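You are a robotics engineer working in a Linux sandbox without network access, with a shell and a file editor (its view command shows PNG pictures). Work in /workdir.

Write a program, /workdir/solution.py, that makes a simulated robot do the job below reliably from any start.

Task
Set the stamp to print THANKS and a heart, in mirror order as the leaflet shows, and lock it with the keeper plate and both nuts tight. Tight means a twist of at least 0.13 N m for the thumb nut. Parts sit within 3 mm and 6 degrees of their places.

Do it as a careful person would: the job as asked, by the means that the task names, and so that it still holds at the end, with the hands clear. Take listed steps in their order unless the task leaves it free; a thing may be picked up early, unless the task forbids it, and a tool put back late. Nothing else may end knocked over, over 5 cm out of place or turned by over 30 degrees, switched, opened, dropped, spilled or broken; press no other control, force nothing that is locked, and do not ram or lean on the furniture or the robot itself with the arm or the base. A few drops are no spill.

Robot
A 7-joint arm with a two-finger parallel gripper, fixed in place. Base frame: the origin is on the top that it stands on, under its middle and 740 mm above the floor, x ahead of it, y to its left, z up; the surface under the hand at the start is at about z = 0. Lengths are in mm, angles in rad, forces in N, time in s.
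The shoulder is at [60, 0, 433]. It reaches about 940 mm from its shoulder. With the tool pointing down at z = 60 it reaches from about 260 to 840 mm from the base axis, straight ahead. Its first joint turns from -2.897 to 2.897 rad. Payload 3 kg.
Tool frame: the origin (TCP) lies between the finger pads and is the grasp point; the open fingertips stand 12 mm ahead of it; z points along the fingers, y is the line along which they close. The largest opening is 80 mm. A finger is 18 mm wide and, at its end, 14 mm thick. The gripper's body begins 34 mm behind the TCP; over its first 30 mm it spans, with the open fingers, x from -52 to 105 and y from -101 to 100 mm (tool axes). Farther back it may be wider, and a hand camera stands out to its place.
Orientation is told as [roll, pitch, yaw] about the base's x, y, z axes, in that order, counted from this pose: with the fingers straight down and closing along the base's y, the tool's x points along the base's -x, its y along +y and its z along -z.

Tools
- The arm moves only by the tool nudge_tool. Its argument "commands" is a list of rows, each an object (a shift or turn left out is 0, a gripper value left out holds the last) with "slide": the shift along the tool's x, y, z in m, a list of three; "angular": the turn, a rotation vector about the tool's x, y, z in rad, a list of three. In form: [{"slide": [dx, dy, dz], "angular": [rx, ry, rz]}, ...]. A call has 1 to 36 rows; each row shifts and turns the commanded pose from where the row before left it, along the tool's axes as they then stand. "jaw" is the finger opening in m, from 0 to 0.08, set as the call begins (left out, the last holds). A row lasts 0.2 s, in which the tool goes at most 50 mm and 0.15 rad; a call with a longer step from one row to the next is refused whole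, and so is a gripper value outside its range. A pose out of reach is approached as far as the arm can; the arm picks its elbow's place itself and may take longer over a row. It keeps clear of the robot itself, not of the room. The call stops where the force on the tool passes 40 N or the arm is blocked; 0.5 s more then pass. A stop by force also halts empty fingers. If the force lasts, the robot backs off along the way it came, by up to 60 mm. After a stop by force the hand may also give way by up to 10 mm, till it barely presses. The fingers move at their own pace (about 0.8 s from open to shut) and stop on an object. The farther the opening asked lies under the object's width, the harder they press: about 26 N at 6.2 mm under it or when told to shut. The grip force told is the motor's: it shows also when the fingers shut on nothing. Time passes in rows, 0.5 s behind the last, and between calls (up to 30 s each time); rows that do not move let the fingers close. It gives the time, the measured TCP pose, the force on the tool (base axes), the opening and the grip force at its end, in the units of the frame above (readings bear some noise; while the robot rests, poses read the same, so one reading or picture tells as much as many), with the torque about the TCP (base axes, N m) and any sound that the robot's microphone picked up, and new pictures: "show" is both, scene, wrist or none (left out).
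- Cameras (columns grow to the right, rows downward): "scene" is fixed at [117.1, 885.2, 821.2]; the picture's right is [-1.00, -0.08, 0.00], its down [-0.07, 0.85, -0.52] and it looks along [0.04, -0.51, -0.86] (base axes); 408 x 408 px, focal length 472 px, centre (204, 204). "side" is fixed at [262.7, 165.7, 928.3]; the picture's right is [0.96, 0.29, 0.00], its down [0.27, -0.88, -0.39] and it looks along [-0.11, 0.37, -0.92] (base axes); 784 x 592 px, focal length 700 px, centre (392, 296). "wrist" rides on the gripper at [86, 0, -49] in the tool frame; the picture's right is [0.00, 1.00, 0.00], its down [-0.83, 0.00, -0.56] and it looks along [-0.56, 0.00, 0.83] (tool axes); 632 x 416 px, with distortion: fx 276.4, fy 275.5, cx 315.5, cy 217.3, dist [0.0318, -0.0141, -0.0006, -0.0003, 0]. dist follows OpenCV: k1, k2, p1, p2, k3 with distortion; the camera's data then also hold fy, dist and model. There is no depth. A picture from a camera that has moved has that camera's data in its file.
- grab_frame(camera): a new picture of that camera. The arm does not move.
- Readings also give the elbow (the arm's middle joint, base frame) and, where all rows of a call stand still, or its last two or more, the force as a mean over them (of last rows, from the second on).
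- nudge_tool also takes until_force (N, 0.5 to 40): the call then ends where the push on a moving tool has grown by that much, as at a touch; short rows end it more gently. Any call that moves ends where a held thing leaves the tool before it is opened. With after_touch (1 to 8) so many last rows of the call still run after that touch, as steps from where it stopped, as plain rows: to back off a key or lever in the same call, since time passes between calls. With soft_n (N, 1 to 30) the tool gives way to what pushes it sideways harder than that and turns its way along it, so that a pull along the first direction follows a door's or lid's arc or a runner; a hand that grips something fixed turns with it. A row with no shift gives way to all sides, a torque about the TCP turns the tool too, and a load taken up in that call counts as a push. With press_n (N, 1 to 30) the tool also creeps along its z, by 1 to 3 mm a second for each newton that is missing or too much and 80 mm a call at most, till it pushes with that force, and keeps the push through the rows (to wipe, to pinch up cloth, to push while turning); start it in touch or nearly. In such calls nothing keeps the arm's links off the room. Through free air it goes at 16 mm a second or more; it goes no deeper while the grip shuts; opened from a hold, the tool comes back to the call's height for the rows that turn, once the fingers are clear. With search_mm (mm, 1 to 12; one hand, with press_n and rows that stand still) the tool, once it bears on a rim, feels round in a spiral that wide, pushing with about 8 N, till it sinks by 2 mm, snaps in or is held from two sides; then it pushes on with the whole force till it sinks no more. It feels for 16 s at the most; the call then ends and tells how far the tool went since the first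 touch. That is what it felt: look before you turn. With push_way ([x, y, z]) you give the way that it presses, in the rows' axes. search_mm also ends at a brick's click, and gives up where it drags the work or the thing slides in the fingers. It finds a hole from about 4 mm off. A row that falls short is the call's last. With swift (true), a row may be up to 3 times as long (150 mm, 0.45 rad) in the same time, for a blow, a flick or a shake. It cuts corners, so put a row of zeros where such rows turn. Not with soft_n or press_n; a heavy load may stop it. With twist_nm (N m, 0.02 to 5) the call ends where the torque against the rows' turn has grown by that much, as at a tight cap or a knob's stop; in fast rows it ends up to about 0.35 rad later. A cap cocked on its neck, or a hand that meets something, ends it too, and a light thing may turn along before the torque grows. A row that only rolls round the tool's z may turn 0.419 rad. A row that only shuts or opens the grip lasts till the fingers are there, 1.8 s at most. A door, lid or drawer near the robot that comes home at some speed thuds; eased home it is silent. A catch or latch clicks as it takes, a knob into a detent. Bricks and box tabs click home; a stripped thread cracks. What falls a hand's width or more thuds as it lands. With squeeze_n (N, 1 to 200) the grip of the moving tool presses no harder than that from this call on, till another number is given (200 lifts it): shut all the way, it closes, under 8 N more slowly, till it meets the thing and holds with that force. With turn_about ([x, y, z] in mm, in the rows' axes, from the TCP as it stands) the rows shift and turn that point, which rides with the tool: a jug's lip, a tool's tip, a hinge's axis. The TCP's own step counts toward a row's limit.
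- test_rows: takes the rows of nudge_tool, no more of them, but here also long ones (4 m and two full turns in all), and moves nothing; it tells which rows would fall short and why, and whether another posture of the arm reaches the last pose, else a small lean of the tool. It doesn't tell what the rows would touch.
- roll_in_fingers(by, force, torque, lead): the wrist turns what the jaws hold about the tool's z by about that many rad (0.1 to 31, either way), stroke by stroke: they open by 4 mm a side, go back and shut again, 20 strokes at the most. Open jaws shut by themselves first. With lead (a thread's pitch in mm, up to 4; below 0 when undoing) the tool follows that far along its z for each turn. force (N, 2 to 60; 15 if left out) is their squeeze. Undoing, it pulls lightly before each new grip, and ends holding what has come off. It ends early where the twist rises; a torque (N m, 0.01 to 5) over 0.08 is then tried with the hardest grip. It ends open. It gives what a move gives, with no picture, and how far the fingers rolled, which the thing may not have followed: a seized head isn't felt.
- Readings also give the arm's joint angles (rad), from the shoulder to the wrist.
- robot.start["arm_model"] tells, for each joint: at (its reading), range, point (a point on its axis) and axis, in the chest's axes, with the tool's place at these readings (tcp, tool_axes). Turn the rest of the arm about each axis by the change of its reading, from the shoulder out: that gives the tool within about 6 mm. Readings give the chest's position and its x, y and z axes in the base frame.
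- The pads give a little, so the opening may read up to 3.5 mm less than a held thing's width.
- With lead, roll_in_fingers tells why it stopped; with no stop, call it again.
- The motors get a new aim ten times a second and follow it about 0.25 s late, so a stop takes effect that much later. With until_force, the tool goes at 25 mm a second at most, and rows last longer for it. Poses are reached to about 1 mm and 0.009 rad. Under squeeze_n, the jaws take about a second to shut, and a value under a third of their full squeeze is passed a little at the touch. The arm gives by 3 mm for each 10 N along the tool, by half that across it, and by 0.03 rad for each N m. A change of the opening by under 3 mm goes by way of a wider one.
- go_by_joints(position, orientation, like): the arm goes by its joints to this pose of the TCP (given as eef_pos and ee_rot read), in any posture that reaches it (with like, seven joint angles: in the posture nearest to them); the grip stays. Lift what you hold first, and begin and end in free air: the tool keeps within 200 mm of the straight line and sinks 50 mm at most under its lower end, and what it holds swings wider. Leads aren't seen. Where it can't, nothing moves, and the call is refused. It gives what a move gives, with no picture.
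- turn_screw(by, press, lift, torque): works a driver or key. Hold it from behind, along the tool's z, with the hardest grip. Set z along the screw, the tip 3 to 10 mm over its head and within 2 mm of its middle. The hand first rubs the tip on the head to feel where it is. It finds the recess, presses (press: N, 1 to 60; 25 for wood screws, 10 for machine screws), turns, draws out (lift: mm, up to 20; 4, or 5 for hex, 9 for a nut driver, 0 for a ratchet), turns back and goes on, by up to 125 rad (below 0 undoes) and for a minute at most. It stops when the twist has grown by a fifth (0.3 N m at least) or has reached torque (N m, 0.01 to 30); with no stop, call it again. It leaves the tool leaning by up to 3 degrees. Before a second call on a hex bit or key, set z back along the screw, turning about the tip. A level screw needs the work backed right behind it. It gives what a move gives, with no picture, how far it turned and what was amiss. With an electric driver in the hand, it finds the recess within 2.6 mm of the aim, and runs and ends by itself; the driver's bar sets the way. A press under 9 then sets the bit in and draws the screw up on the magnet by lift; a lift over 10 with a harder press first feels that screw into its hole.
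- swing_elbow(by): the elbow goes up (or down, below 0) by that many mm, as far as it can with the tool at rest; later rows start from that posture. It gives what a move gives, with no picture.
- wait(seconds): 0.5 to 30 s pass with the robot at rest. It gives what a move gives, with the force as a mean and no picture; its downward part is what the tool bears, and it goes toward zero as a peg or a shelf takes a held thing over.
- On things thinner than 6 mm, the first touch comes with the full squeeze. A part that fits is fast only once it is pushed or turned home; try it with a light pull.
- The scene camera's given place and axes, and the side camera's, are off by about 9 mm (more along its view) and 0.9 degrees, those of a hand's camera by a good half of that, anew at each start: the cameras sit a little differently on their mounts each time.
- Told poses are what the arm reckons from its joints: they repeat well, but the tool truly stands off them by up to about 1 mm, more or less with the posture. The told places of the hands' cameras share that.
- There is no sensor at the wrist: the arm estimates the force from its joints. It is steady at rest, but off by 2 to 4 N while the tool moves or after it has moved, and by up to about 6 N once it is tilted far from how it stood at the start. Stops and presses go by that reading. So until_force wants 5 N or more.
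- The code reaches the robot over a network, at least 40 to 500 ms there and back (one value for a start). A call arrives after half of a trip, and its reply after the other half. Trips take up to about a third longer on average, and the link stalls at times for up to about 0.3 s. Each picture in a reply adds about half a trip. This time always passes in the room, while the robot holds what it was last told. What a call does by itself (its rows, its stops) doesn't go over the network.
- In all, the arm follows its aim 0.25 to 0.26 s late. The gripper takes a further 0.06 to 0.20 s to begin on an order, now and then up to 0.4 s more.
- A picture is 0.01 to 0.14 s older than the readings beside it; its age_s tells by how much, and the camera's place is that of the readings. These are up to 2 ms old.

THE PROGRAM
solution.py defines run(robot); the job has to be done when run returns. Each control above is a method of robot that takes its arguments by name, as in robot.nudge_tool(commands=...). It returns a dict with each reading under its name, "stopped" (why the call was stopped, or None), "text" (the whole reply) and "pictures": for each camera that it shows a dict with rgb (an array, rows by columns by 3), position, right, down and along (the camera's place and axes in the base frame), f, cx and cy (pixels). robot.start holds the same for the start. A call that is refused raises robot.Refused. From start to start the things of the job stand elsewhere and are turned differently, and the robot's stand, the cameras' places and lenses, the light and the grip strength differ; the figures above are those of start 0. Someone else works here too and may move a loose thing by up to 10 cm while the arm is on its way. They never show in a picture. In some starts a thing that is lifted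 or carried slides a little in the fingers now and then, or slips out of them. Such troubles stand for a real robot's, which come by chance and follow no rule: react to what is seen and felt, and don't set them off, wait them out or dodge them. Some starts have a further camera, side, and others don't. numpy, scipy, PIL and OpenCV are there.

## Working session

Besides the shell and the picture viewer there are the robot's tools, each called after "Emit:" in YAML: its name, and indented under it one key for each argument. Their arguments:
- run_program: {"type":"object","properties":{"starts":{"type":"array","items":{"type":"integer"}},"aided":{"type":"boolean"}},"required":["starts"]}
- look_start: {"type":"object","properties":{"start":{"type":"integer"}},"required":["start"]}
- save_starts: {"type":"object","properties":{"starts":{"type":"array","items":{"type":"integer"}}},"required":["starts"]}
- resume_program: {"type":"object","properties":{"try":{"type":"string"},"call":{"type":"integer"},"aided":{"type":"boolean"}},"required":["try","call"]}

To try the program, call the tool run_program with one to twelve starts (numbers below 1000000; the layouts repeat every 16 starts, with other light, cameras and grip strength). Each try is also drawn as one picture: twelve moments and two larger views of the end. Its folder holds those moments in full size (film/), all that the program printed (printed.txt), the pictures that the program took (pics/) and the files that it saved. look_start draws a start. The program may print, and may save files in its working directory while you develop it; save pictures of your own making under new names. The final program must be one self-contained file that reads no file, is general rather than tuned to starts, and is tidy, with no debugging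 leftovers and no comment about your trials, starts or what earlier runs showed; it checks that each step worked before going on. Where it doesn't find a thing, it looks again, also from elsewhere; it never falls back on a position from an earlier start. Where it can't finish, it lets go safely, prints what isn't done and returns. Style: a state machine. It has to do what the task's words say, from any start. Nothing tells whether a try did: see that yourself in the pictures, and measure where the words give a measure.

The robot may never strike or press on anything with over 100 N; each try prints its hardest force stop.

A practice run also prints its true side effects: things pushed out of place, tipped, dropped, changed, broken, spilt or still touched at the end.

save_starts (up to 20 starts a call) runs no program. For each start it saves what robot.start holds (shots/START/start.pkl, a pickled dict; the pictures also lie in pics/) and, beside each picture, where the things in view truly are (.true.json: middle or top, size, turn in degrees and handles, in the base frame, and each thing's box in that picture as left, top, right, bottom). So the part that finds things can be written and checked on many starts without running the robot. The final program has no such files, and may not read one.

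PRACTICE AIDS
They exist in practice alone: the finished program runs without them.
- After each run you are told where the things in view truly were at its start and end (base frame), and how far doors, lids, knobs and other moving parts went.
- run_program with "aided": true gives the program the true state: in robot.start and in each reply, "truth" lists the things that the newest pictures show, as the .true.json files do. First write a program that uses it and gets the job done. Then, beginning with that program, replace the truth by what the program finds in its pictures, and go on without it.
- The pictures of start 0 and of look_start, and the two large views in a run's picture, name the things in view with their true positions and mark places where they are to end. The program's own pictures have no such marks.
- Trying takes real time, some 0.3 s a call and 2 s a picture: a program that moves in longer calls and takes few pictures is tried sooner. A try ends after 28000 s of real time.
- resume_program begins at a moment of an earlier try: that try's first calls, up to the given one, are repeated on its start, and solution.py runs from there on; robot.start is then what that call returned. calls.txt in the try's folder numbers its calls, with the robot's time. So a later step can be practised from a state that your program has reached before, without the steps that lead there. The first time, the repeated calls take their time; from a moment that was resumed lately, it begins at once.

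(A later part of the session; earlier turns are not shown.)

View /workdir/pics/a.png

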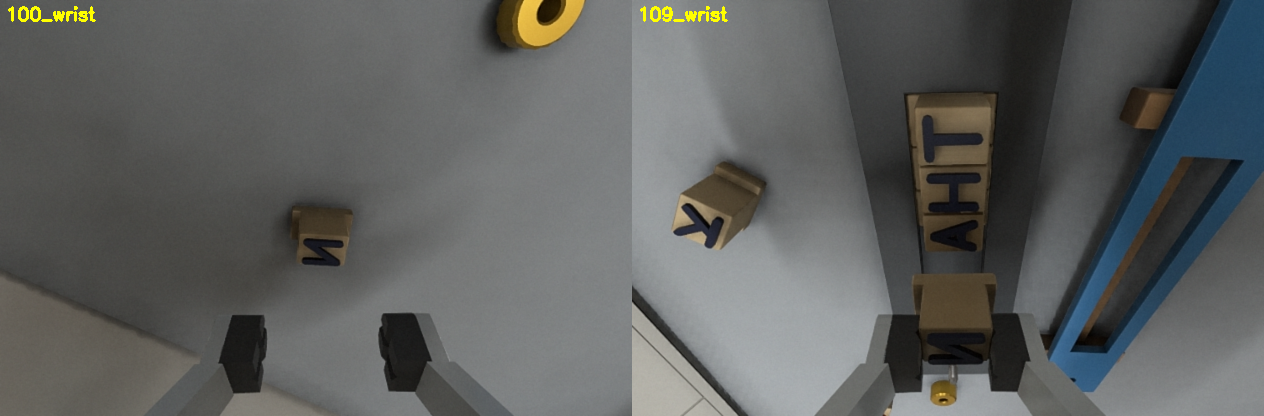

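```bash
cd /workdir; wc -l dev/src/*.py dev/hook.py; cat dev/src/p1.py
```

```text
  297 dev/src/p1.py
  412 dev/src/p2.py
  198 dev/src/p3.py
  583 dev/src/p4.py
   32 dev/hook.py
 1522 total
"""Set a stamp to print THANKS and a heart, and lock it with its keeper plate and thumb nuts.

Lengths are in mm, angles in rad. A *pose* is a 4 x 4 rigid transform. A *stance* is a tool pose
written as [x, y, z, roll, pitch, yaw], with the yaw unwrapped into the range of the last joint.
"""
import itertools
from dataclasses import dataclass, field
from enum import Enum, auto

import cv2
import numpy as np
from numpy.linalg import inv, norm
from scipy.optimize import least_squares
from scipy.spatial.transform import Rotation

# ---------------------------------------------------------------------------------------------
# Geometry
# ---------------------------------------------------------------------------------------------

X, Y, Z = np.eye(3)
FINGERS_DOWN = np.diag([-1.0, 1.0, -1.0])


def rigid(shift=(0, 0, 0), turn=(0, 0, 0)):
    pose = np.eye(4)
    pose[:3, :3] = cv2.Rodrigues(np.array(turn, float))[0]
    pose[:3, 3] = shift
    return pose


def upright(x, y, z, yaw):
    return rigid((x, y, z), yaw * Z)


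def twist_of(pose):
    """The shift and the rotation vector of a pose, as six numbers."""
    return np.r_[pose[:3, 3], Rotation.from_matrix(pose[:3, :3]).as_rotvec()]


def yaw_of(pose):
    return np.arctan2(pose[1, 0], pose[0, 0])


def tilt_of(pose):
    return np.arccos(np.clip(pose[2, 2], -1, 1))


def apply(pose, points):
    return np.asarray(points) @ pose[:3, :3].T + pose[:3, 3]


def wrap(angle):
    return (angle + np.pi) % (2 * np.pi) - np.pi


def heading(yaw):
    return np.array([np.cos(yaw), np.sin(yaw), 0.0])


def pose_of(stance):
    pose = rigid(stance[:3])
    pose[:3, :3] = Rotation.from_euler('xyz', stance[3:]).as_matrix() @ FINGERS_DOWN
    return pose


def box(xs, ys, zs):
    """A box as its lowest and its highest corner."""
    return np.sort(np.array([xs, ys, zs], float), axis=1).T


def slab(half_x, half_y, z0, z1, x=0.0, y=0.0):
    return box((x - half_x, x + half_x), (y - half_y, y + half_y), (z0, z1))


def box_points(corners, spacing):
    """Points along the twelve edges of a box."""
    ticks = [np.linspace(a, b, int(np.ceil((b - a) / spacing)) + 1) for a, b in corners.T]
    grid = np.stack(np.meshgrid(*ticks), -1).reshape(-1, 3)
    return grid[((grid == corners[0]) | (grid == corners[1])).sum(1) >= 2]


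def solid(pose, corners):
    """A posed box as a convex solid: one row (normal, offset) for each face."""
    faces = np.r_[np.c_[np.eye(3), -corners[1]], np.c_[-np.eye(3), corners[0]]]
    return faces @ inv(pose)


def distance(points, solids):
    """For each point, a lower bound on its distance from the solids; negative inside one."""
    if not len(solids):
        return np.full(len(points), np.inf)
    faces = np.asarray(solids)
    return (faces[..., :3] @ points.T + faces[..., 3:]).max(1).min(0)


def hidden(points, eye, solids, grow=0.0):
    """Which points have a solid between them and the eye."""
    out = np.zeros(len(points), bool)
    for faces in solids:
        at_eye = (faces[:, :3] @ eye + faces[:, 3] - grow)[:, None]
        slope = faces[:, :3] @ (points - eye).T
        cross = -at_eye / np.where(np.abs(slope) < 1e-9, 1e-9, slope)
        enter = np.where(slope <= -1e-9, cross, 0).max(0, initial=0)
        leave = np.where(slope > -1e-9, cross, 1).min(0, initial=1)
        out |= enter < leave
    return out


# ---------------------------------------------------------------------------------------------
# The parts. Each has its origin in the middle of its underside.
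# ---------------------------------------------------------------------------------------------

FRAME_TOP, POCKET_FLOOR, POCKET_END, POCKET_SIDE = 14.0, 8.0, 64.4, 15.6
STUD_X, STUD_TOP = 100.0, 28.5
PLATE_THICK, REST_TOP = 5.0, 12.0
BLOCK_LONG, BLOCK_FACE, BLOCK_TOP, GLYPH_LEVEL = 18.0, 23.4, 25.0, 24.0
NUT_HIGH = 11.0
LEAFLET_WIDTH, LEAFLET_LEAN = 420.0, np.radians(30)

STROKES = {
    'T': [[(-5.7, 7.2), (5.7, 7.2)], [(0, 7.2), (0, -7.2)]],
    'H': [[(-5.4, -7.2), (-5.4, 7.2)], [(5.4, -7.2), (5.4, 7.2)], [(-5.4, 0), (5.4, 0)]],
    'A': [[(-5.4, -7.2), (0, 7.2), (5.4, -7.2)], [(-3.6, -3), (3.6, -3)]],
    'N': [[(-5.4, 7.2), (-5.4, -7.2), (5.4, 7.2), (5.4, -7.2)]],
    'K': [[(5.4, -7.2), (5.4, 7.2)], [(-5, 7.2), (5.4, -1.2)], [(1.5, 1.5), (-5.4, -7.2)]],
    'S': [[(-5.2, 5.2), (-2.5, 7.2), (2.5, 7.2), (5.3, 5), (5, 1.7), (-5, -1.7), (-5.3, -5),
           (-2.5, -7.2), (2.5, -7.2), (5.2, -5.2)]],
}
GLYPHS = (*STROKES, 'heart')          # in the order of setting, from the frame's +x end
SAME_UPSIDE_DOWN = ('H', 'N', 'S')
INK_SCALE, INK_MIDDLE = 10, 160       # pixels per mm, and the middle, of a drawn glyph


def draw_glyph(name):
    ink = np.zeros((2 * INK_MIDDLE + 1,) * 2, np.uint8)

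    def pixels(points):
        return np.round(np.array(points) * INK_SCALE + INK_MIDDLE).astype(np.int32)

    if name == 'heart':
        for lobe in pixels([(-3.3, 2.8), (3.3, 2.8)]):
            cv2.circle(ink, lobe.tolist(), round(4.1 * INK_SCALE), 255, -1)
        cv2.fillConvexPoly(ink, pixels([(-6.4, 0.1), (0, 3), (6.4, 0.1), (0, -7.4)]), 255)
    else:
        cv2.polylines(ink, [pixels(line) for line in STROKES[name]], False, 255, 3 * INK_SCALE)
    return ink


def edges(points, along, first, second):
    """Edge samples: point, direction, and two normals that must both face the camera."""
    return np.stack(np.broadcast_arrays(points, along, first, second), 1).astype(float)


def rectangle(half_x, half_y, z, spacing):
    """Points on a level rectangle, and the outward normal at each."""
    points, normals = [], []
    for out, reach, span in ((X, half_x, half_y), (Y, half_y, half_x)):
        count = int(np.ceil(2 * span / spacing))
        ticks = np.linspace(-span + 1.5, span - 1.5, count)[:, None] * np.cross(Z, out)
        for side in (1, -1):
            points.append(side * reach * out + ticks + z * Z)
            normals.append(np.tile(side * out, (count, 1)))
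    return np.vstack(points), np.vstack(normals)


def circle(radius, z, count, x=0.0):
    normals = np.array([heading(a) for a in np.arange(count) * 2 * np.pi / count])
    return radius * normals + (x, 0, z), normals


def step_edges(outline, drop, inward=False):
    """The rim of a wall that falls from an outline, and the wall's foot."""
    points, normals = outline
    wall = -normals if inward else normals
    along = np.cross(Z, normals)
    return np.vstack([edges(points, along, Z, -wall), edges(points, along, Z, wall),
                      edges(points - drop * Z, along, wall, wall)])


def box_edges(corners, spacing):
    """The twelve edges of a box, each as a crease and as an outline seen from either face."""
    out = []
    for a, b in itertools.combinations(range(3), 2):
        c = 3 - a - b
        low, high = corners[:, c]
        ticks = np.linspace(low + 1.5, high - 1.5, int(np.ceil((high - low) / spacing)))
        for i, j in itertools.product((0, 1), repeat=2):
            points = np.zeros((len(ticks), 3))
            points[:, a], points[:, b], points[:, c] = corners[i, a], corners[j, b], ticks
            first, second = (2 * i - 1) * np.eye(3)[a], (2 * j - 1) * np.eye(3)[b]
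            for s, t in ((1, -1), (-1, 1), (1, 1)):
                out.append(edges(points, np.eye(3)[c], s * first, t * second))
    return np.vstack(out)


@dataclass(eq=False)
class Shape:
    edges: np.ndarray
    boxes: list                        # the room that it takes
    opaque: list                       # boxes that hide its own edges


def frame_shape():
    lines = [step_edges(rectangle(120, 34, FRAME_TOP, 6), FRAME_TOP),
             step_edges(rectangle(POCKET_END, POCKET_SIDE, FRAME_TOP, 5),
                        FRAME_TOP - POCKET_FLOOR, inward=True)]
    studs = [slab(3, 3, FRAME_TOP, STUD_TOP, x) for x in (STUD_X, -STUD_X)]
    return Shape(np.vstack(lines), [slab(120, 34, 0, FRAME_TOP), *studs], studs)


def plate_shape():
    lines = [step_edges(rectangle(116, 22, PLATE_THICK, 6), PLATE_THICK),
             step_edges(rectangle(64.7, 11.8, PLATE_THICK, 5), PLATE_THICK, inward=True)]
    for x in (STUD_X, -STUD_X):
        points, normals = circle(3.6, PLATE_THICK, 10, x)
        lines.append(edges(points, np.cross(Z, normals), Z, Z))
    bars = [slab(116, 5.1, 0, PLATE_THICK, y=y) for y in (16.9, -16.9)]
    ends = [slab(25.6, 22, 0, PLATE_THICK, x) for x in (90.4, -90.4)]
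    return Shape(np.vstack(lines), bars + ends, bars + ends)


def block_shape(name):
    boxes = [slab(8.8, 10.85, 0.2, BLOCK_FACE - 0.15), slab(8.8, 14.85, 0.2, 5.8)]
    lines = np.vstack([box_edges(corners, 2.0) for corners in boxes])
    points, along, first, second = lines.transpose(1, 0, 2)
    far_rim = (points[:, 2] > 23) & (second[:, 2] > 0) & ((first * points).sum(1) < 0)
    second[far_rim] -= first[far_rim]                # the glyph hides it at a low angle
    underside = (points[:, 2] < 0.3) & (along[:, 1] > 0)
    lines = [lines[(np.abs(points[:, 1]) > 11.5) | (points[:, 2] > 6.5) | underside]]
    for contour in cv2.findContours(draw_glyph(name), cv2.RETR_LIST, cv2.CHAIN_APPROX_NONE)[0]:
        ring = np.c_[(contour[:, 0] - INK_MIDDLE) / INK_SCALE, np.zeros(len(contour))]
        along = np.roll(ring, -6, 0) - np.roll(ring, 6, 0)
        ring, along = ring[::15], (along / norm(along, axis=1)[:, None])[::15]
        out = np.cross(Z, along)
        lines += [edges(ring + BLOCK_FACE * Z, along, Z, out), edges(ring + BLOCK_TOP * Z, along, Z, -out)]
    return Shape(np.vstack(lines), [slab(9, 11, 0, BLOCK_TOP), slab(9, 15, 0, 6)], boxes)


def nut_shape():
    """Rings round the nut, each with the slopes (outward, upward) of the faces that meet there."""
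    rings = ((9.65, NUT_HIGH, (0, 1), (-1, -1)), (10.6, NUT_HIGH - 1, (1, 1), (-1, 0)),
             (10.6, 1, (1, 0), (-1, 1)), (9.65, 0, (1, -1), (0, 1)), (3.3, NUT_HIGH - 0.9, (-1, 1), (-1, 1)))
    lines = []
    for radius, z, *faces in rings:
        points, normals = circle(radius, z, round(3 * radius + 8))
        lines.append(edges(points, np.cross(Z, normals), *(out * normals + up * Z for out, up in faces)))
    return Shape(np.vstack(lines), [slab(11, 11, 0, NUT_HIGH)], [])


def rest_shape():
    bars = [slab(84, 7, 0, REST_TOP), slab(7, 30, 0, REST_TOP, 78), slab(7, 30, 0, REST_TOP, -78)]
    return Shape(np.zeros((0, 4, 3)), bars, [])


SHAPES = {'frame': frame_shape(), 'plate': plate_shape(), 'rest': rest_shape(), 'nut': nut_shape(),
          **{name: block_shape(name) for name in GLYPHS}}


@dataclass(eq=False)
class Thing:
    name: str
    pose: np.ndarray
    scores: dict = field(default_factory=dict)     # how much it looked like each kind of part
    seen_from: float = np.inf                      # distance of the camera that gave the scores
    measured: bool = False                         # its model was fitted to a close view

    @property
    def shape(self):
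        return SHAPES[self.name]

    @property
    def place(self):
        return self.pose[:3, 3]

    @property
    def solids(self):
        return [solid(self.pose, corners) for corners in self.shape.boxes]


def solids_of(things):
    return [faces for thing in things for faces in thing.solids]


def leaflet_solid(pose, left, right):
    """A leaflet's stand. The pose lies on its bottom edge, with y pointing behind it."""
    faces = [(1, 0, 0, -right), (-1, 0, 0, left), (0, 1, 0, -198), (0, 0, 1, -268), (0, 0, -1, -50),
             (0, -np.cos(LEAFLET_LEAN), np.sin(LEAFLET_LEAN), 0)]
    return np.array(faces) @ inv(pose)


def finger_boxes(opening):
    """The two fingers in the tool frame: a pad, and a shank that flares toward the hand."""
    steps = ((9, 1.8, 14, -12, 12), (10, 4, 19, -12, 4), (10, 6, 28, -22, -6), (12, 12, 42, -36, -16))
    return [box((-x, x), (side * (opening / 2 + inner), side * (opening / 2 + outer)), (z0, z1))
            for side in (1, -1) for x, inner, outer, z0, z1 in steps]
```

```bash
cd /workdir; cat dev/src/p2.py
```

```text
# ---------------------------------------------------------------------------------------------
# Seeing with the hand camera
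# ---------------------------------------------------------------------------------------------

class Camera:
    """The lens and the mount of the hand camera, and the colour that it gives to the table."""

    def __init__(self, reading):
        picture = reading['pictures']['wrist']
        self.size = picture['rgb'].shape[1::-1]
        self.lens = np.array([[picture['f'], 0, picture['cx'] - 0.5],
                              [0, picture.get('fy', picture['f']), picture['cy'] - 0.5], [0, 0, 1]])
        self.maps = cv2.initUndistortRectifyMap(self.lens, np.array(picture.get('dist', [0.0] * 5)),
                                                None, self.lens, self.size, cv2.CV_32FC1)
        told = rigid(picture['position'])
        axes = np.array([picture['right'], picture['down'], picture['along']]).T
        told[:3, :3] = Rotation.from_matrix(axes).as_matrix()
        self.mount = inv(pose_of(np.r_[reading['eef_pos'], reading['ee_rot']])) @ told
        self.mount_error = 11.0
        self.table_colour = np.zeros(3, np.float32)


class View:
    """One picture of the hand camera, free of distortion, as logarithms of red, green and blue."""

    def __init__(self, camera, reading):
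        self.camera = camera
        self.tool = pose_of(np.r_[reading['eef_pos'], reading['ee_rot']])
        self.opening = reading['grip_width']
        rgb = reading['pictures']['wrist']['rgb'].astype(np.float32)
        rgb = cv2.remap(rgb, *camera.maps, cv2.INTER_CUBIC, borderMode=cv2.BORDER_REPLICATE)
        self.rgb = cv2.GaussianBlur(np.maximum(rgb, 0), (0, 0), 0.6)

    @property
    def pose(self):
        return self.tool @ self.camera.mount

    @property
    def eye(self):
        return self.pose[:3, 3]

    def project(self, points):
        local = apply(inv(self.pose), points) @ self.camera.lens.T
        return local[:, :2] / np.maximum(local[:, 2:], 1e-3)

    def rays(self, pixels):
        return np.c_[pixels, np.ones(len(pixels))] @ inv(self.camera.lens).T @ self.pose[:3, :3].T

    def sees(self, points, solids=(), border=8):
        """Which points lie in the picture with neither a finger nor a solid in front of them."""
        pixels = self.project(points)
        seen = ((pixels > border) & (pixels < np.array(self.camera.size) - border)).all(1)
        fingers = [solid(self.tool, corners) for corners in finger_boxes(self.opening)]
        seen[seen] = ~(hidden(points[seen], self.eye, fingers, self.camera.mount_error)
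                       | hidden(points[seen], self.eye, solids))
        return seen

    def flatten(self, grid, z, solids=()):
        """The picture laid on a level plane, as log colours relative to the table's, and where
        that plane is in sight."""
        to_camera = inv(self.pose) @ grid.pose(z)
        warp = self.camera.lens @ to_camera[:3, [0, 1, 3]]
        rgb = cv2.warpPerspective(self.rgb, warp, (grid.count,) * 2, borderMode=cv2.BORDER_REPLICATE,
                                  flags=cv2.INTER_LINEAR | cv2.WARP_INVERSE_MAP)
        coarse = Grid(grid.centre, grid.half, max(grid.step, grid.half / 60))
        seen = self.sees(coarse.points(z), solids, 3).reshape(coarse.count, -1).astype(np.uint8)
        seen = cv2.resize(seen, rgb.shape[:2], interpolation=cv2.INTER_NEAREST_EXACT) > 0
        return np.log(rgb + 6) - self.camera.table_colour, seen

    def ground(self, reach):
        """The point of the table that the picture is centred on, at most `reach` from the eye."""
        axis = self.pose[:3, :3] @ (0, -0.15, 1)
        return self.eye + axis * min(self.eye[2] / max(-axis[2], 1e-3), reach)


class Grid:
    """A square of cells on a level plane; columns run along x and rows along y."""

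    def __init__(self, centre, half, step):
        self.centre, self.half, self.step = np.array(centre[:2], float), half, step
        self.count = 2 * round(half / step) + 1
        self.corner = self.centre - step * (self.count // 2)

    def pose(self, z):
        return rigid((*self.corner, z)) @ np.diag([self.step, self.step, 1, 1])

    def place(self, row, column):
        return self.corner + self.step * np.array([column, row]).T

    def points(self, z):
        rows, columns = np.indices((self.count,) * 2).reshape(2, -1)
        return np.c_[self.place(rows, columns), np.full(len(rows), z)]

    def read(self, cells, points):
        index = np.round((points[:, :2] - self.corner) / self.step).astype(int)
        columns, rows = np.clip(index, 0, self.count - 1).T
        return cells[rows, columns]


def warmth(colours):
    return colours[..., 0] - colours[..., 2]


def redness(colours):
    return colours[..., 0] - colours[..., 1]


def find_outline(view, name, z, centre, half, solids=(), yaws=None):
    """The best match of the frame's or the plate's outline, lying level with its underside at z.
    Returns a score from 0 to 1 and the pose."""
    top = SHAPES[name].boxes[0][1, 2]
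    grid = Grid(centre, half + 125, 2.0)
    colours, seen = view.flatten(grid, z + top, solids)
    if name == 'plate':
        shade, soft = warmth(colours), 0.04
        outer, inner = rectangle(116, 22, 0, 4), rectangle(64.7, 11.8, 0, 6)
        points, normals = np.r_[outer[0], inner[0]], np.r_[outer[1], -inner[1]]
    else:
        shade, soft = colours.mean(2), 0.012
        points, normals = rectangle(120, 34, 0, 4)
        seen &= cv2.dilate((warmth(colours) < -0.45).astype(np.uint8), np.ones((3, 3))) == 0
    shade = cv2.GaussianBlur(shade, (0, 0), 1.2)
    rise_y, rise_x = np.gradient(shade)
    scale = seen / (np.hypot(rise_x, rise_y) + soft)
    rise = np.pad(np.stack([rise_x * scale, rise_y * scale]), ((0, 0), (2, 2), (2, 2)))
    count, best = 2 * round(half / grid.step) + 1, (-1.0, None)
    first = grid.count // 2 - count // 2
    for yaw in np.arange(0, np.pi, 0.035) if yaws is None else yaws:
        turn = upright(0, 0, 0, yaw)
        cells = np.round(apply(turn, points)[:, :2] / grid.step).astype(int) + first + 2
        score = np.zeros((count, count), np.float32)
        for (column, row), (nx, ny, _) in zip(cells, apply(turn, normals).tolist()):
            window = rise[:, row:row + count, column:column + count]
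            score += nx * window[0] + ny * window[1]
        row, column = np.unravel_index(score.argmax(), score.shape)
        if score[row, column] / len(points) > best[0]:
            place = grid.place(row + first, column + first)
            best = (score[row, column] / len(points), upright(*place, z, yaw))
    return best


def glyph_templates():
    """For each turn of a block, on a 1 mm grid: its face, each glyph's shades with zero mean over
    the face, and weights for the bare wood that each glyph leaves."""
    yaws = np.arange(72) * np.pi / 36
    offsets = Grid((0, 0), 13, 1).points(0)
    inks = [cv2.GaussianBlur(draw_glyph(name) / 255, (0, 0), 7) for name in GLYPHS]
    faces, shades, bare = [], [], []
    for yaw in yaws:
        local = apply(upright(0, 0, 0, -yaw), offsets)[:, :2]
        columns, rows = np.clip(np.round(local * INK_SCALE) + INK_MIDDLE, 0, 2 * INK_MIDDLE).astype(int).T
        light = np.array([1 - ink[rows, columns] for ink in inks])
        faces.append((np.abs(local) < (8.4, 10.4)).all(1))
        shades.append((light - light[:, faces[-1]].mean(1, keepdims=True)) * faces[-1])
        bare.append((light > 0.9) * faces[-1])
    faces, shades, bare = (np.array(a, np.float32) for a in (faces, shades, bare))
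    return yaws, faces, shades / norm(shades, axis=2, keepdims=True), bare / bare.sum(2, keepdims=True)


GLYPH_YAWS, GLYPH_FACES, GLYPH_SHADES, GLYPH_BARE = glyph_templates()


def find_blocks(view, grid, z, solids):
    """Blocks that stand upright at the level z, on a 1 mm grid."""
    colours, seen = view.flatten(grid, z + GLYPH_LEVEL, solids)
    seen = cv2.erode(seen.astype(np.uint8), np.ones((13, 13)), borderValue=0) > 0
    wood = np.clip((warmth(colours) - 0.1) / 0.15, 0, 1)
    likely = seen & (cv2.blur(wood, (21, 21)) > 0.25) & (cv2.blur(wood, (91, 91)) < 0.6)
    rows, columns = np.nonzero(likely[13:-13, 13:-13])
    green_windows, wood_windows = (np.lib.stride_tricks.sliding_window_view(cells, (27, 27))
                                   for cells in (np.exp(colours[..., 1]), wood))
    scores = np.zeros((len(rows), len(GLYPHS)), np.float32)
    turns = np.zeros(scores.shape, int)
    for start in range(0, len(rows), 4000):
        some = slice(start, start + 4000)
        green, woody = (w[rows[some], columns[some]].reshape(-1, 27 * 27) for w in (green_windows, wood_windows))
        mean_square = (green @ GLYPH_FACES.T) ** 2 / GLYPH_FACES.sum(1)
        spread = np.sqrt(green ** 2 @ GLYPH_FACES.T - mean_square * (1 - 0.05 ** 2))
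        match = np.tensordot(green, GLYPH_SHADES, (1, 2)) / spread[..., None]
        match *= np.minimum(np.tensordot(woody, GLYPH_BARE, (1, 2)) / 0.9, 1)
        scores[some], turns[some] = match.max(1), match.argmax(1)
    rows, columns = rows + 13, columns + 13
    hue = cv2.blur(redness(colours), (15, 15))[rows, columns]
    brass = cv2.blur(warmth(colours), (15, 15))[rows, columns] > 0.62
    scores[(hue > 0.4) | brass, :-1] *= 0.6
    scores[hue < 0.3, -1] *= 0.6
    found, places = [], grid.place(rows, columns)
    while scores.max(initial=0) > 0.64:
        index, glyph = np.unravel_index(scores.argmax(), scores.shape)
        apart = norm(places - places[index], axis=1)
        pose = upright(*places[index], z, GLYPH_YAWS[turns[index, glyph]])
        found.append(Thing(GLYPHS[glyph], pose, dict(zip(GLYPHS, scores[apart < 4].max(0))),
                           norm(view.eye - pose[:3, 3])))
        scores[apart < 16] = 0
    return found


def find_nuts(view, grid, z, solids):
    """Nuts that lie flat at the level z, on a 1 mm grid: brass rings with a dark hole."""
    colours, seen = view.flatten(grid, z + NUT_HIGH, solids)
    radius = norm(Grid((0, 0), 22, 1).points(0), axis=1).reshape(45, 45)

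    def mean(cells, inner, outer):
        ring = ((radius >= inner) & (radius <= outer)).astype(np.float32)
        return cv2.filter2D(cells.astype(np.float32), -1, ring / ring.sum())

    yellow = warmth(colours) - 1.2 * np.maximum(redness(colours) - 0.25, 0)
    brass = np.clip((yellow - 0.45) / 0.35, 0, 1) * seen
    hole = mean(colours[..., 0], 5.5, 8.5) - mean(colours[..., 0], 0, 2.5)
    score = (mean(brass, 5, 9.5) - mean(brass, 17, 22)) * np.clip(0.5 + hole, 0, 1) + 0.05 * hole
    found = []
    while score.max() > 0.5:
        row, column = np.unravel_index(score.argmax(), score.shape)
        pose = upright(*grid.place(row, column), z, 0)
        found.append(Thing('nut', pose, {'nut': min(score.max(), 1.0)}, norm(view.eye - pose[:3, 3])))
        cv2.circle(score, (int(column), int(row)), 20, 0, -1)
    return found


def edge_offsets(view, shape, pose, solids, reach):
    """How far, in pixels, the picture's edges lie from the shape's. Returns the offsets, their
    slopes for a small motion of the shape in its own frame, and the number of edges looked for."""
    to_camera = inv(view.pose) @ pose
    eye = inv(to_camera)[:3, 3]
    points, along, first, second = shape.edges.transpose(1, 0, 2)
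    to_eye = (eye - points) / norm(eye - points, axis=1)[:, None]
    keep = ((first * to_eye).sum(1) > 0.01) & ((second * to_eye).sum(1) > 0.01)
    keep &= ~hidden(points, eye, [solid(np.eye(4), corners) for corners in shape.opaque], -0.3)
    keep[keep] = view.sees(apply(pose, points[keep]), solids)
    points, along = points[keep], along[keep]
    pixels = view.project(apply(pose, points))
    tangent = view.project(apply(pose, points + 0.1 * along)) - pixels
    tangent /= norm(tangent, axis=1)[:, None] + 1e-9
    normal = tangent[:, ::-1] * (-1, 1)

    apart = pixels[:, None] - pixels[None]
    across = np.abs((apart * normal[:, None]).sum(2))
    crowded = ((across > 0.7) & (across < 2.5) & (np.abs((apart * tangent[:, None]).sum(2)) < 6)
               & (np.abs(tangent @ tangent.T) > 0.98)).any(1) & (reach < 2.5)
    points, pixels, tangent, normal = (a[~crowded] for a in (points, pixels, tangent, normal))
    if not len(points):
        return np.zeros(0), np.zeros((0, 6)), 0

    steps = np.arange(-reach - 1, reach + 1.01, 0.5)
    profile = 0
    for shift in (-1.2, 0, 1.2):
        probe = pixels[:, None] + steps[:, None] * normal[:, None] + shift * tangent[:, None]
        profile = profile + cv2.remap(view.rgb, probe.astype(np.float32), None, cv2.INTER_CUBIC) / 3
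    slope = norm(profile[:, 2:] - profile[:, :-2], axis=2)
    before, peak, after = slope[:, :-2], slope[:, 1:-1], slope[:, 2:]
    merit = np.sqrt(peak) * np.exp(-0.5 * (steps[2:-2] / reach) ** 2) * (peak >= before) * (peak >= after)
    at = np.arange(len(points)), merit.argmax(1)
    offsets = steps[2:-2][at[1]] + 0.25 * (before[at] - after[at]) \
        / np.minimum(before[at] - 2 * peak[at] + after[at], -1e-6)
    found = (merit[at] > 0) & (peak[at] > 3)

    local = apply(to_camera, points)
    pull = normal * np.diag(view.camera.lens)[:2] / local[:, 2:]
    pull = np.c_[pull, -(pull * local[:, :2]).sum(1) / local[:, 2]] @ to_camera[:3, :3]
    return offsets[found], np.c_[pull, np.cross(points, pull)][found], len(points)


@dataclass
class Fit:
    pose: np.ndarray
    support: float                     # the share of the edges looked for that were found in place
    information: np.ndarray


LEVEL = (5, 5, 0.05, 1e-4, 1e-4, 0.1)              # leeway of a thing that stands at a known height
FREE = (5, 5, 5, 0.1, 0.1, 0.1)


def fit(views, thing, leeway, solids=(), reach=4.0):
    """Moves a thing's model onto its edges in the views. `leeway` is how far it may be off along
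    and about its own axes, `reach` how many pixels the first search spans."""
    pose, stiffness = thing.pose, np.diag(1 / np.square(leeway))
    for reach in [r for r in (16, 12, 9, 7, 5, 4, 3) if r <= reach] + [2.5, 2, 1.5, 1.5]:
        offsets, slopes, counts = zip(*(edge_offsets(v, thing.shape, pose, solids, reach) for v in views))
        offsets, slopes = np.concatenate(offsets), np.vstack(slopes)
        moved, step, scale = twist_of(inv(thing.pose) @ pose), np.zeros(6), max(reach / 4, 0.35)
        for _ in range(4):
            weights = 1 / (1 + ((offsets - slopes @ step) / scale) ** 2) / (8 * scale ** 2)
            information = slopes.T @ (slopes * weights[:, None])
            step = np.linalg.solve(information + stiffness, slopes.T @ (weights * offsets) - stiffness @ moved)
        pose = pose @ rigid(step[:3], step[3:])
    support = (np.abs(offsets - slopes @ step) < 0.9).sum() / max(sum(counts), 20)
    return Fit(pose, support, information)


def calibrate(camera, views, things, solids):
    """Corrects the camera's mount, and the poses of the frame and the plate, so that all views
    agree. Returns the height of the table and the number of sightings that agree."""
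    sightings = []
    for view, (index, thing) in itertools.product(views, enumerate(things)):
        others = solids + solids_of(t for t in things if t is not thing)
        score, pose = find_outline(view, thing.name, thing.place[2], thing.place, 36, others,
                                   yaw_of(thing.pose) + np.linspace(-0.07, 0.07, 7))
        seen = fit([view], Thing(thing.name, pose), (5, 5, 10, 0.015, 0.015, 0.05), others, reach=9)
        if score > 0.35 and seen.support > 0.5:
            spread = inv(seen.information + 1e-6 * np.eye(6)) + np.diag(np.square([0.25] * 3 + [0.0015] * 3))
            sightings.append((view.tool, inv(view.pose) @ seen.pose, index, np.linalg.cholesky(inv(spread)).T))

    def unpack(x):
        poses = [upright(*thing.place, yaw_of(thing.pose)) @ upright(dx, dy, x[6], turn)
                 for thing, (dx, dy, turn) in zip(things, x[7:].reshape(-1, 3))]
        return camera.mount @ rigid(x[:3], x[3:6]), poses

    def errors(x):
        mount, poses = unpack(x)
        misses = [weight @ twist_of(inv(tool @ mount @ seen) @ poses[index])
                  for tool, seen, index, weight in sightings]
        return np.concatenate([*misses, x / np.r_[[8] * 3, [0.012] * 3, 0.6, [30, 30, 0.2] * len(things)]])

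    x = np.zeros(7 + 3 * len(things))
    for loss in ('soft_l1', 'cauchy'):
        x = least_squares(errors, x, loss=loss, f_scale=2, x_scale='jac').x
    agreeing = (norm(errors(x)[:-len(x)].reshape(-1, 6), axis=1) < 6).sum()
    camera.mount, poses = unpack(x)
    for thing, pose in zip(things, poses):
        thing.pose = pose
    return x[6], agreeing


def stereo_points(first, second, normal):
    """Places of the corners in the first view, found by trying each height against the second.
    The surface round each corner is taken to have the given normal."""
    greys = [np.log(view.rgb.mean(2) + 6) for view in (first, second)]
    corners = cv2.goodFeaturesToTrack(greys[0], 1500, 0.002, 4)
    if corners is None:
        return np.zeros((0, 3))
    patches = corners + Grid((0, 0), 4, 1).points(0)[:, :2].astype(np.float32)
    middles = first.rays(corners[:, 0])
    middles /= np.maximum(-middles[:, 2:], 0.05)
    rays = first.rays(patches.reshape(-1, 2)).reshape(len(corners), -1, 3)
    rays = (rays * ((middles @ normal)[:, None] / np.minimum(rays @ normal, -0.05))[..., None]).reshape(-1, 3)

    def texture(grey, pixels):
        values = cv2.remap(grey, pixels.reshape(patches.shape).astype(np.float32), None, cv2.INTER_LINEAR)
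        values -= values.mean(1, keepdims=True)
        return values / (norm(values, axis=1, keepdims=True) + 0.02)

    drops = 1 / np.linspace(1 / (first.eye[2] + 20), 1 / (first.eye[2] - 285), 130)
    wanted = texture(greys[0], patches)
    match = np.array([(wanted * texture(greys[1], second.project(first.eye + drop * rays))).sum(1)
                      for drop in drops])
    best = match.argmax(0)
    rival = np.where(np.abs(np.arange(len(drops))[:, None] - best) > 4, match, -1).max(0)
    points = first.eye + middles * drops[best][:, None]
    clear = (match.max(0) > 0.7) & (1 - rival > 1.3 * (1 - match.max(0)))
    return points[clear & first.sees(points) & second.sees(points)]


def best_sheet(points):
    """The plane leaning back like a leaflet that most points lie on: its pose and those points."""
    def gaps(sheet, points):
        return points @ heading(sheet[0] + np.pi / 2) - np.tan(LEAFLET_LEAN) * (points[:, 2] - 5) - sheet[1]

    most = 0
    for yaw in np.arange(0, 2 * np.pi, 0.02):
        feet = np.sort(gaps((yaw, 0), points))
        counts = np.searchsorted(feet, feet + 8) - np.arange(len(feet))
        if counts.max() > most:
            most, sheet = counts.max(), (yaw, feet[counts.argmax()] + 4)
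    for _ in range(3):
        along = points @ heading(sheet[0])
        order = np.sort(along[np.abs(gaps(sheet, points)) < 5])
        run = max(np.split(order, np.nonzero(np.diff(order) > 90)[0] + 1), key=len)
        on = (np.abs(gaps(sheet, points)) < 5) & (along >= run[0]) & (along <= run[-1])
        sheet = least_squares(gaps, sheet, loss='soft_l1', args=(points[on],)).x
    foot = heading(sheet[0] + np.pi / 2) * (sheet[1] - 5 * np.tan(LEAFLET_LEAN))
    return upright(*foot, sheet[0]), on


def find_leaflets(pairs):
    """The leaflets in pairs of views, as (pose, left end, right end)."""
    def raised_points(normal):
        points = np.vstack([stereo_points(*pair, normal) for pair in pairs])
        return points[(points[:, 2] > 40) & (points[:, 2] < 280)]

    def in_sight(pose, x):
        points = apply(pose, [(x, z * np.tan(LEAFLET_LEAN), z) for z in range(30, 240, 20)])
        return np.any([a.sees(points) & b.sees(points) for a, b in pairs], axis=0).sum()

    points, found = raised_points(Z), []
    if len(points) >= 20:
        points = raised_points(best_sheet(points)[0][:3, :3] @ (0, -np.cos(LEAFLET_LEAN), np.sin(LEAFLET_LEAN)))
    while len(points) >= 20:
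        pose, on = best_sheet(points)
        if on.sum() < 20:
            break
        along = np.sort(apply(inv(pose), points[on])[:, 0])
        left, right = along[1] - 12, along[-2] + 12
        if in_sight(pose, left - 30) > in_sight(pose, right + 30):
            right = max(right, left + LEAFLET_WIDTH)
        else:
            left = min(left, right - LEAFLET_WIDTH)
        if np.ptp(points[on, 2]) > 30:
            found.append((pose, left, right))
        points = points[~on & (distance(points, [leaflet_solid(pose, left, right)]) > 20)]
    return found


def bare_table(view, grid, solids):
    """Which cells are in sight, and which of those show the table with nothing on it."""
    colours, seen = view.flatten(grid, 0, solids)
    colours = cv2.GaussianBlur(colours, (0, 0), 0.8)
    rough = cv2.morphologyEx(colours.mean(2), cv2.MORPH_GRADIENT, np.ones((3, 3))) > 0.14
    plain = (np.abs(warmth(colours)) < 0.11) & (np.abs(redness(colours)) < 0.08) & (colours.mean(2) > -0.75)
    return seen, seen & plain & ~rough
```

```bash
cd /workdir; cat dev/src/p3.py; cat dev/hook.py; cat dev/mk.sh
```

```text
# ---------------------------------------------------------------------------------------------
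# Moving the arm
# ---------------------------------------------------------------------------------------------

SHOULDER = np.array([60.0, 0.0, 433.0])
WRIST_REACH = 711.0
YAW_RANGE = (-1.9, 3.45)               # of the tool, counted from its azimuth
TRAVEL_LEVEL = 46.0                    # above all that lies on the table
BRISK, CARRYING, SLOW = 45.0, 24.0, 10.0           # mm for each row
STILL = {'slide': [0, 0, 0]}

HAND = np.vstack([box_points(corners, 26) for corners in (
    box((-28, 28), (-102, 102), (-105, -34)), box((-53, 0), (-30, 30), (-105, -34)),
    box((30, 110), (-24, 24), (-95, -38)))])
ROBOT_BODY = [solid(np.eye(4), box((-210, 146), (-150, 215), (70, 100))),
              solid(np.eye(4), slab(32, 32, 70, 900, -155, 172))]


class Setback(Exception):
    """A step did not work out; the job recovers and tries again."""


def azimuth(place):
    return np.arctan2(place[1] - SHOULDER[1], place[0] - SHOULDER[0])


def stance_of(pose, middle=None):
    """A tool pose as a stance, with the yaw near `middle`, or else where the last joint allows."""
    angles = Rotation.from_matrix(pose[:3, :3] @ FINGERS_DOWN).as_euler('xyz')
    middle = azimuth(pose[:3, 3]) + np.mean(YAW_RANGE) if middle is None else middle
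    return np.r_[pose[:3, 3], angles[:2], middle + wrap(angles[2] - middle)]


def raised(stance, by):
    return stance + (0, 0, by, 0, 0, 0)


def between(start, goal, step, turn):
    """Stances from after the start up to the goal, at most a step and a turn apart."""
    count = max(norm(goal[:3] - start[:3]) / step, norm(goal[3:] - start[3:]) / turn, 1e-6)
    return list(np.linspace(start, goal, int(np.ceil(count)) + 1)[1:])


def finger_points(opening):
    return np.vstack([box_points(corners, 5) for corners in finger_boxes(opening)])


class Arm:
    """Turns stances into rows for the robot, and keeps its readings."""

    def __init__(self, robot):
        self.robot = robot
        self.camera = Camera(robot.start)
        self.read(robot.start)
        self.aim = self.stance

    def read(self, reply):
        self.reply = reply
        self.pose = pose_of(np.r_[reply['eef_pos'], reply['ee_rot']])
        self.joints = np.array(reply['joint angles'])
        self.stance = stance_of(self.pose, azimuth(self.pose[:3, 3]) - self.joints[6])
        self.opening = reply['grip_width']

    def rows(self, stances):
        poses = [pose_of(stance) for stance in (self.aim, *stances)]
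        steps = [twist_of(inv(a) @ b) for a, b in zip(poses, poses[1:])]
        return [{'slide': (step[:3] / 1000).tolist(), 'angular': step[3:].tolist()} for step in steps]

    def spread(self, way, step, turn):
        return [stance for a, b in zip([self.aim, *way], way) for stance in between(a, b, step, turn)]

    def nudge(self, stances, rests=0, **options):
        """One call of the robot. Returns None, or why it ended early."""
        self.read(self.robot.nudge_tool(commands=self.rows(stances) + [STILL] * rests, **options))
        stop = self.reply['stopped'] or next((key for key in self.reply if 'out of reach' in key), None)
        self.aim = self.stance if stop else stances[-1] if stances else self.aim
        return stop

    def move(self, way, step=BRISK, look=False, **options):
        """Goes through the stances of a way that should be free; returns a view if asked to."""
        stances = self.spread(way, step, 0.14)
        for calls_left in range((len(stances) - 1) // 34, -1, -1):
            some, stances = stances[:34], stances[34:]
            last = {'show': 'wrist'} if look and not calls_left else {}
            stop = self.nudge(some, rests=int(not calls_left), **options, **last)
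            if stop:
                raise Setback(stop)
        return View(self.camera, self.reply) if look else None

    def settle(self, goal, within=0.55):
        """Goes to a nearby stance and trims away what it stands off."""
        self.move([goal], SLOW)
        allowed = np.array([within] * 2 + [max(within, 0.7)] + [0.006] * 3)
        for _ in range(3):
            off = goal - self.stance
            if (np.abs(off) <= allowed).all():
                break
            self.move([self.aim + 0.7 * off * (np.abs(off) > allowed)], SLOW)

    def feel(self, shift, force, step=2.5):
        """Moves by a shift, but stops at a touch. Returns whether it touched."""
        stop = self.nudge(between(self.aim, self.aim + np.r_[shift, 0, 0, 0], step, 1), until_force=force)
        if stop and 'force' not in stop:
            raise Setback(stop)
        return bool(stop)

    def jaws(self, opening, look=False):
        self.nudge([], rests=1, jaw=opening / 1000, **({'show': 'wrist'} if look else {}))
        return View(self.camera, self.reply) if look else None

    def look(self):
        self.nudge([], rests=1, show='wrist')
        return View(self.camera, self.reply)

    def can_follow(self, way):
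        try:
            verdict = self.robot.test_rows(commands=self.rows(self.spread(way, 150, 0.6)[:36]))
        except self.robot.Refused:
            return False
        return not any('fall short' in key for key in verdict)


class Room:
    """What the arm has to keep clear of."""

    def __init__(self):
        self.leaflets = []             # (pose, left end, right end)
        self.margin = 28.0
        self.table = 0.0               # its height
        self.outline = None            # of the table, as far as it was seen; walls may stand beyond

    @property
    def solids(self):
        return [leaflet_solid(*leaflet) for leaflet in self.leaflets]

    @property
    def screens(self):
        """The leaflets and the robot, a little enlarged: nothing is looked for behind these."""
        return [faces - (0, 0, 0, 6) for faces in self.solids + ROBOT_BODY]

    def slack(self, stance, front):
        """By how much a stance is clear of the leaflets, the robot and the end of its reach.
        `front` holds points of the fingers and their load, in the tool frame."""
        pose = pose_of(stance)
        place, axis = pose[:3, 3], pose[:3, 2]
        neck = place - 207 * axis
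        inward = np.cross(axis, np.cross(SHOULDER - neck, axis))
        wrist = neck + 88 * inward / norm(inward)
        hand = apply(pose, np.vstack([HAND, front]))
        links = np.array([place - 135 * axis, neck, wrist])
        turn = stance[5] - azimuth(place)
        return min(distance(hand, self.solids).min() - self.margin,
                   (distance(links, self.solids) - (48, 55, 70)).min() - self.margin,
                   distance(hand, ROBOT_BODY).min() - 4,
                   (distance(links, ROBOT_BODY) - (45, 45, 55)).min(),
                   hand[:len(HAND), 2].min() - self.table - 8,
                   WRIST_REACH - norm(wrist - SHOULDER),
                   300 * min(turn - YAW_RANGE[0], YAW_RANGE[1] - turn))

    def overhang(self, stance):
        """How far the hand reaches out over the far edges of the table."""
        if self.outline is None:
            return 0.0
        corners = apply(pose_of(stance), [(110, 0, -60), (0, 105, -60), (0, -105, -60), (-55, 0, -60)])
        return max([0.0] + [25 - cv2.pointPolygonTest(self.outline, corner[:2].tolist(), True)
                            for corner in corners if norm(corner[:2] - SHOULDER[:2]) > 520])

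    def lifted(self, stance, front):
        """The stance, raised if need be until hand and load pass over what lies on the table."""
        lowest = apply(pose_of(stance), np.vstack([HAND, front]))[:, 2].min()
        return raised(stance, max(self.table + TRAVEL_LEVEL - lowest, 0))

    def ways(self, start, goal, front):
        """Ways from the start to the goal that are free, the plainer ones first."""
        first, last = self.lifted(start, front), self.lifted(goal, front)

        def drawn_in(stance, radius):
            return np.r_[SHOULDER[:2] + radius * heading(azimuth(stance))[:2], stance[2], 0, 0, stance[5]]

        def turned(stance, like):
            return np.r_[stance[:3], like[3:]]

        for level in (0, 120, 200, 310, 360):
            a, b = (raised(stance, max(level - stance[2], 0)) for stance in (first, last))
            middles = [[], [turned(b, a)], [turned(a, b)]]
            for radius in (460, 380, 560):
                half = drawn_in((a + b) / 2, radius)
                middles += [[half], [drawn_in(a, radius), drawn_in(b, radius)], [turned(half, a), turned(half, b)]]
            for middle in middles:
                way = [first if level < 300 else a, *[self.lifted(s, front) for s in middle],
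                       last if level < 300 else b]
                for way in ([a, *way[1:-1], b], way)[:1 + (0 < level < 300)]:
                    steps = [s for p, q in zip(way, way[1:]) for s in between(p, q, 20, 0.15)]
                    floor = min(self.slack(way[0], front), self.slack(way[-1], front), 0) - 1
                    if all(self.slack(s, front) > floor and self.lifted(s, front)[2] < s[2] + 6 for s in steps[::-1]):
                        yield [*way, goal]




# ---- development hook ----
import pickle as _pickle, time as _time, traceback as _tb
_run = run
class _Logged:
    def __init__(s, robot):
        s._r = robot; s.Refused = robot.Refused; s.start = robot.start; s.log = []; s._add('start', {}, robot.start)
    def _add(s, name, kw, reply):
        r = dict(reply)
        if r.get('pictures'):
            r['pictures'] = {c: {**p, 'rgb': cv2.imencode('.png', p['rgb'])[1]} for c, p in r['pictures'].items() if c == 'wrist'}
        s.log.append((name, kw, r))
    def __getattr__(s, name):
        f = getattr(s._r, name)
        def call(**kw):
            try: reply = f(**kw)
            except s.Refused as e:
                s.log.append((name, kw, str(e))); raise
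            s._add(name, kw, reply); return reply
        return call
_LOG = None
def dbg(*a):
    with open('dbg.txt', 'a') as f:
        print(f'[{len(_LOG.log)-1}]', *[np.round(x, 2) if isinstance(x, (np.ndarray, float, np.floating)) else x for x in a], file=f)
def run(robot):
    global _LOG
    np.set_printoptions(precision=2, suppress=True, linewidth=200)
    _LOG = _Logged(robot)
    try: _run(_LOG)
    except Exception: dbg(_tb.format_exc()); raise
    finally: _pickle.dump(_LOG.log, open('log.pkl', 'wb'))
#!/bin/bash
# dev build by default; "final" strips the debug lines
cd /workdir
if [ "$1" = final ]; then cat dev/src/p?.py | grep -v '^\s*dbg(' > solution.py
else cat dev/src/p?.py dev/hook.py > solution.py; fi
python3 -m py_compile solution.py && wc -l solution.py
```

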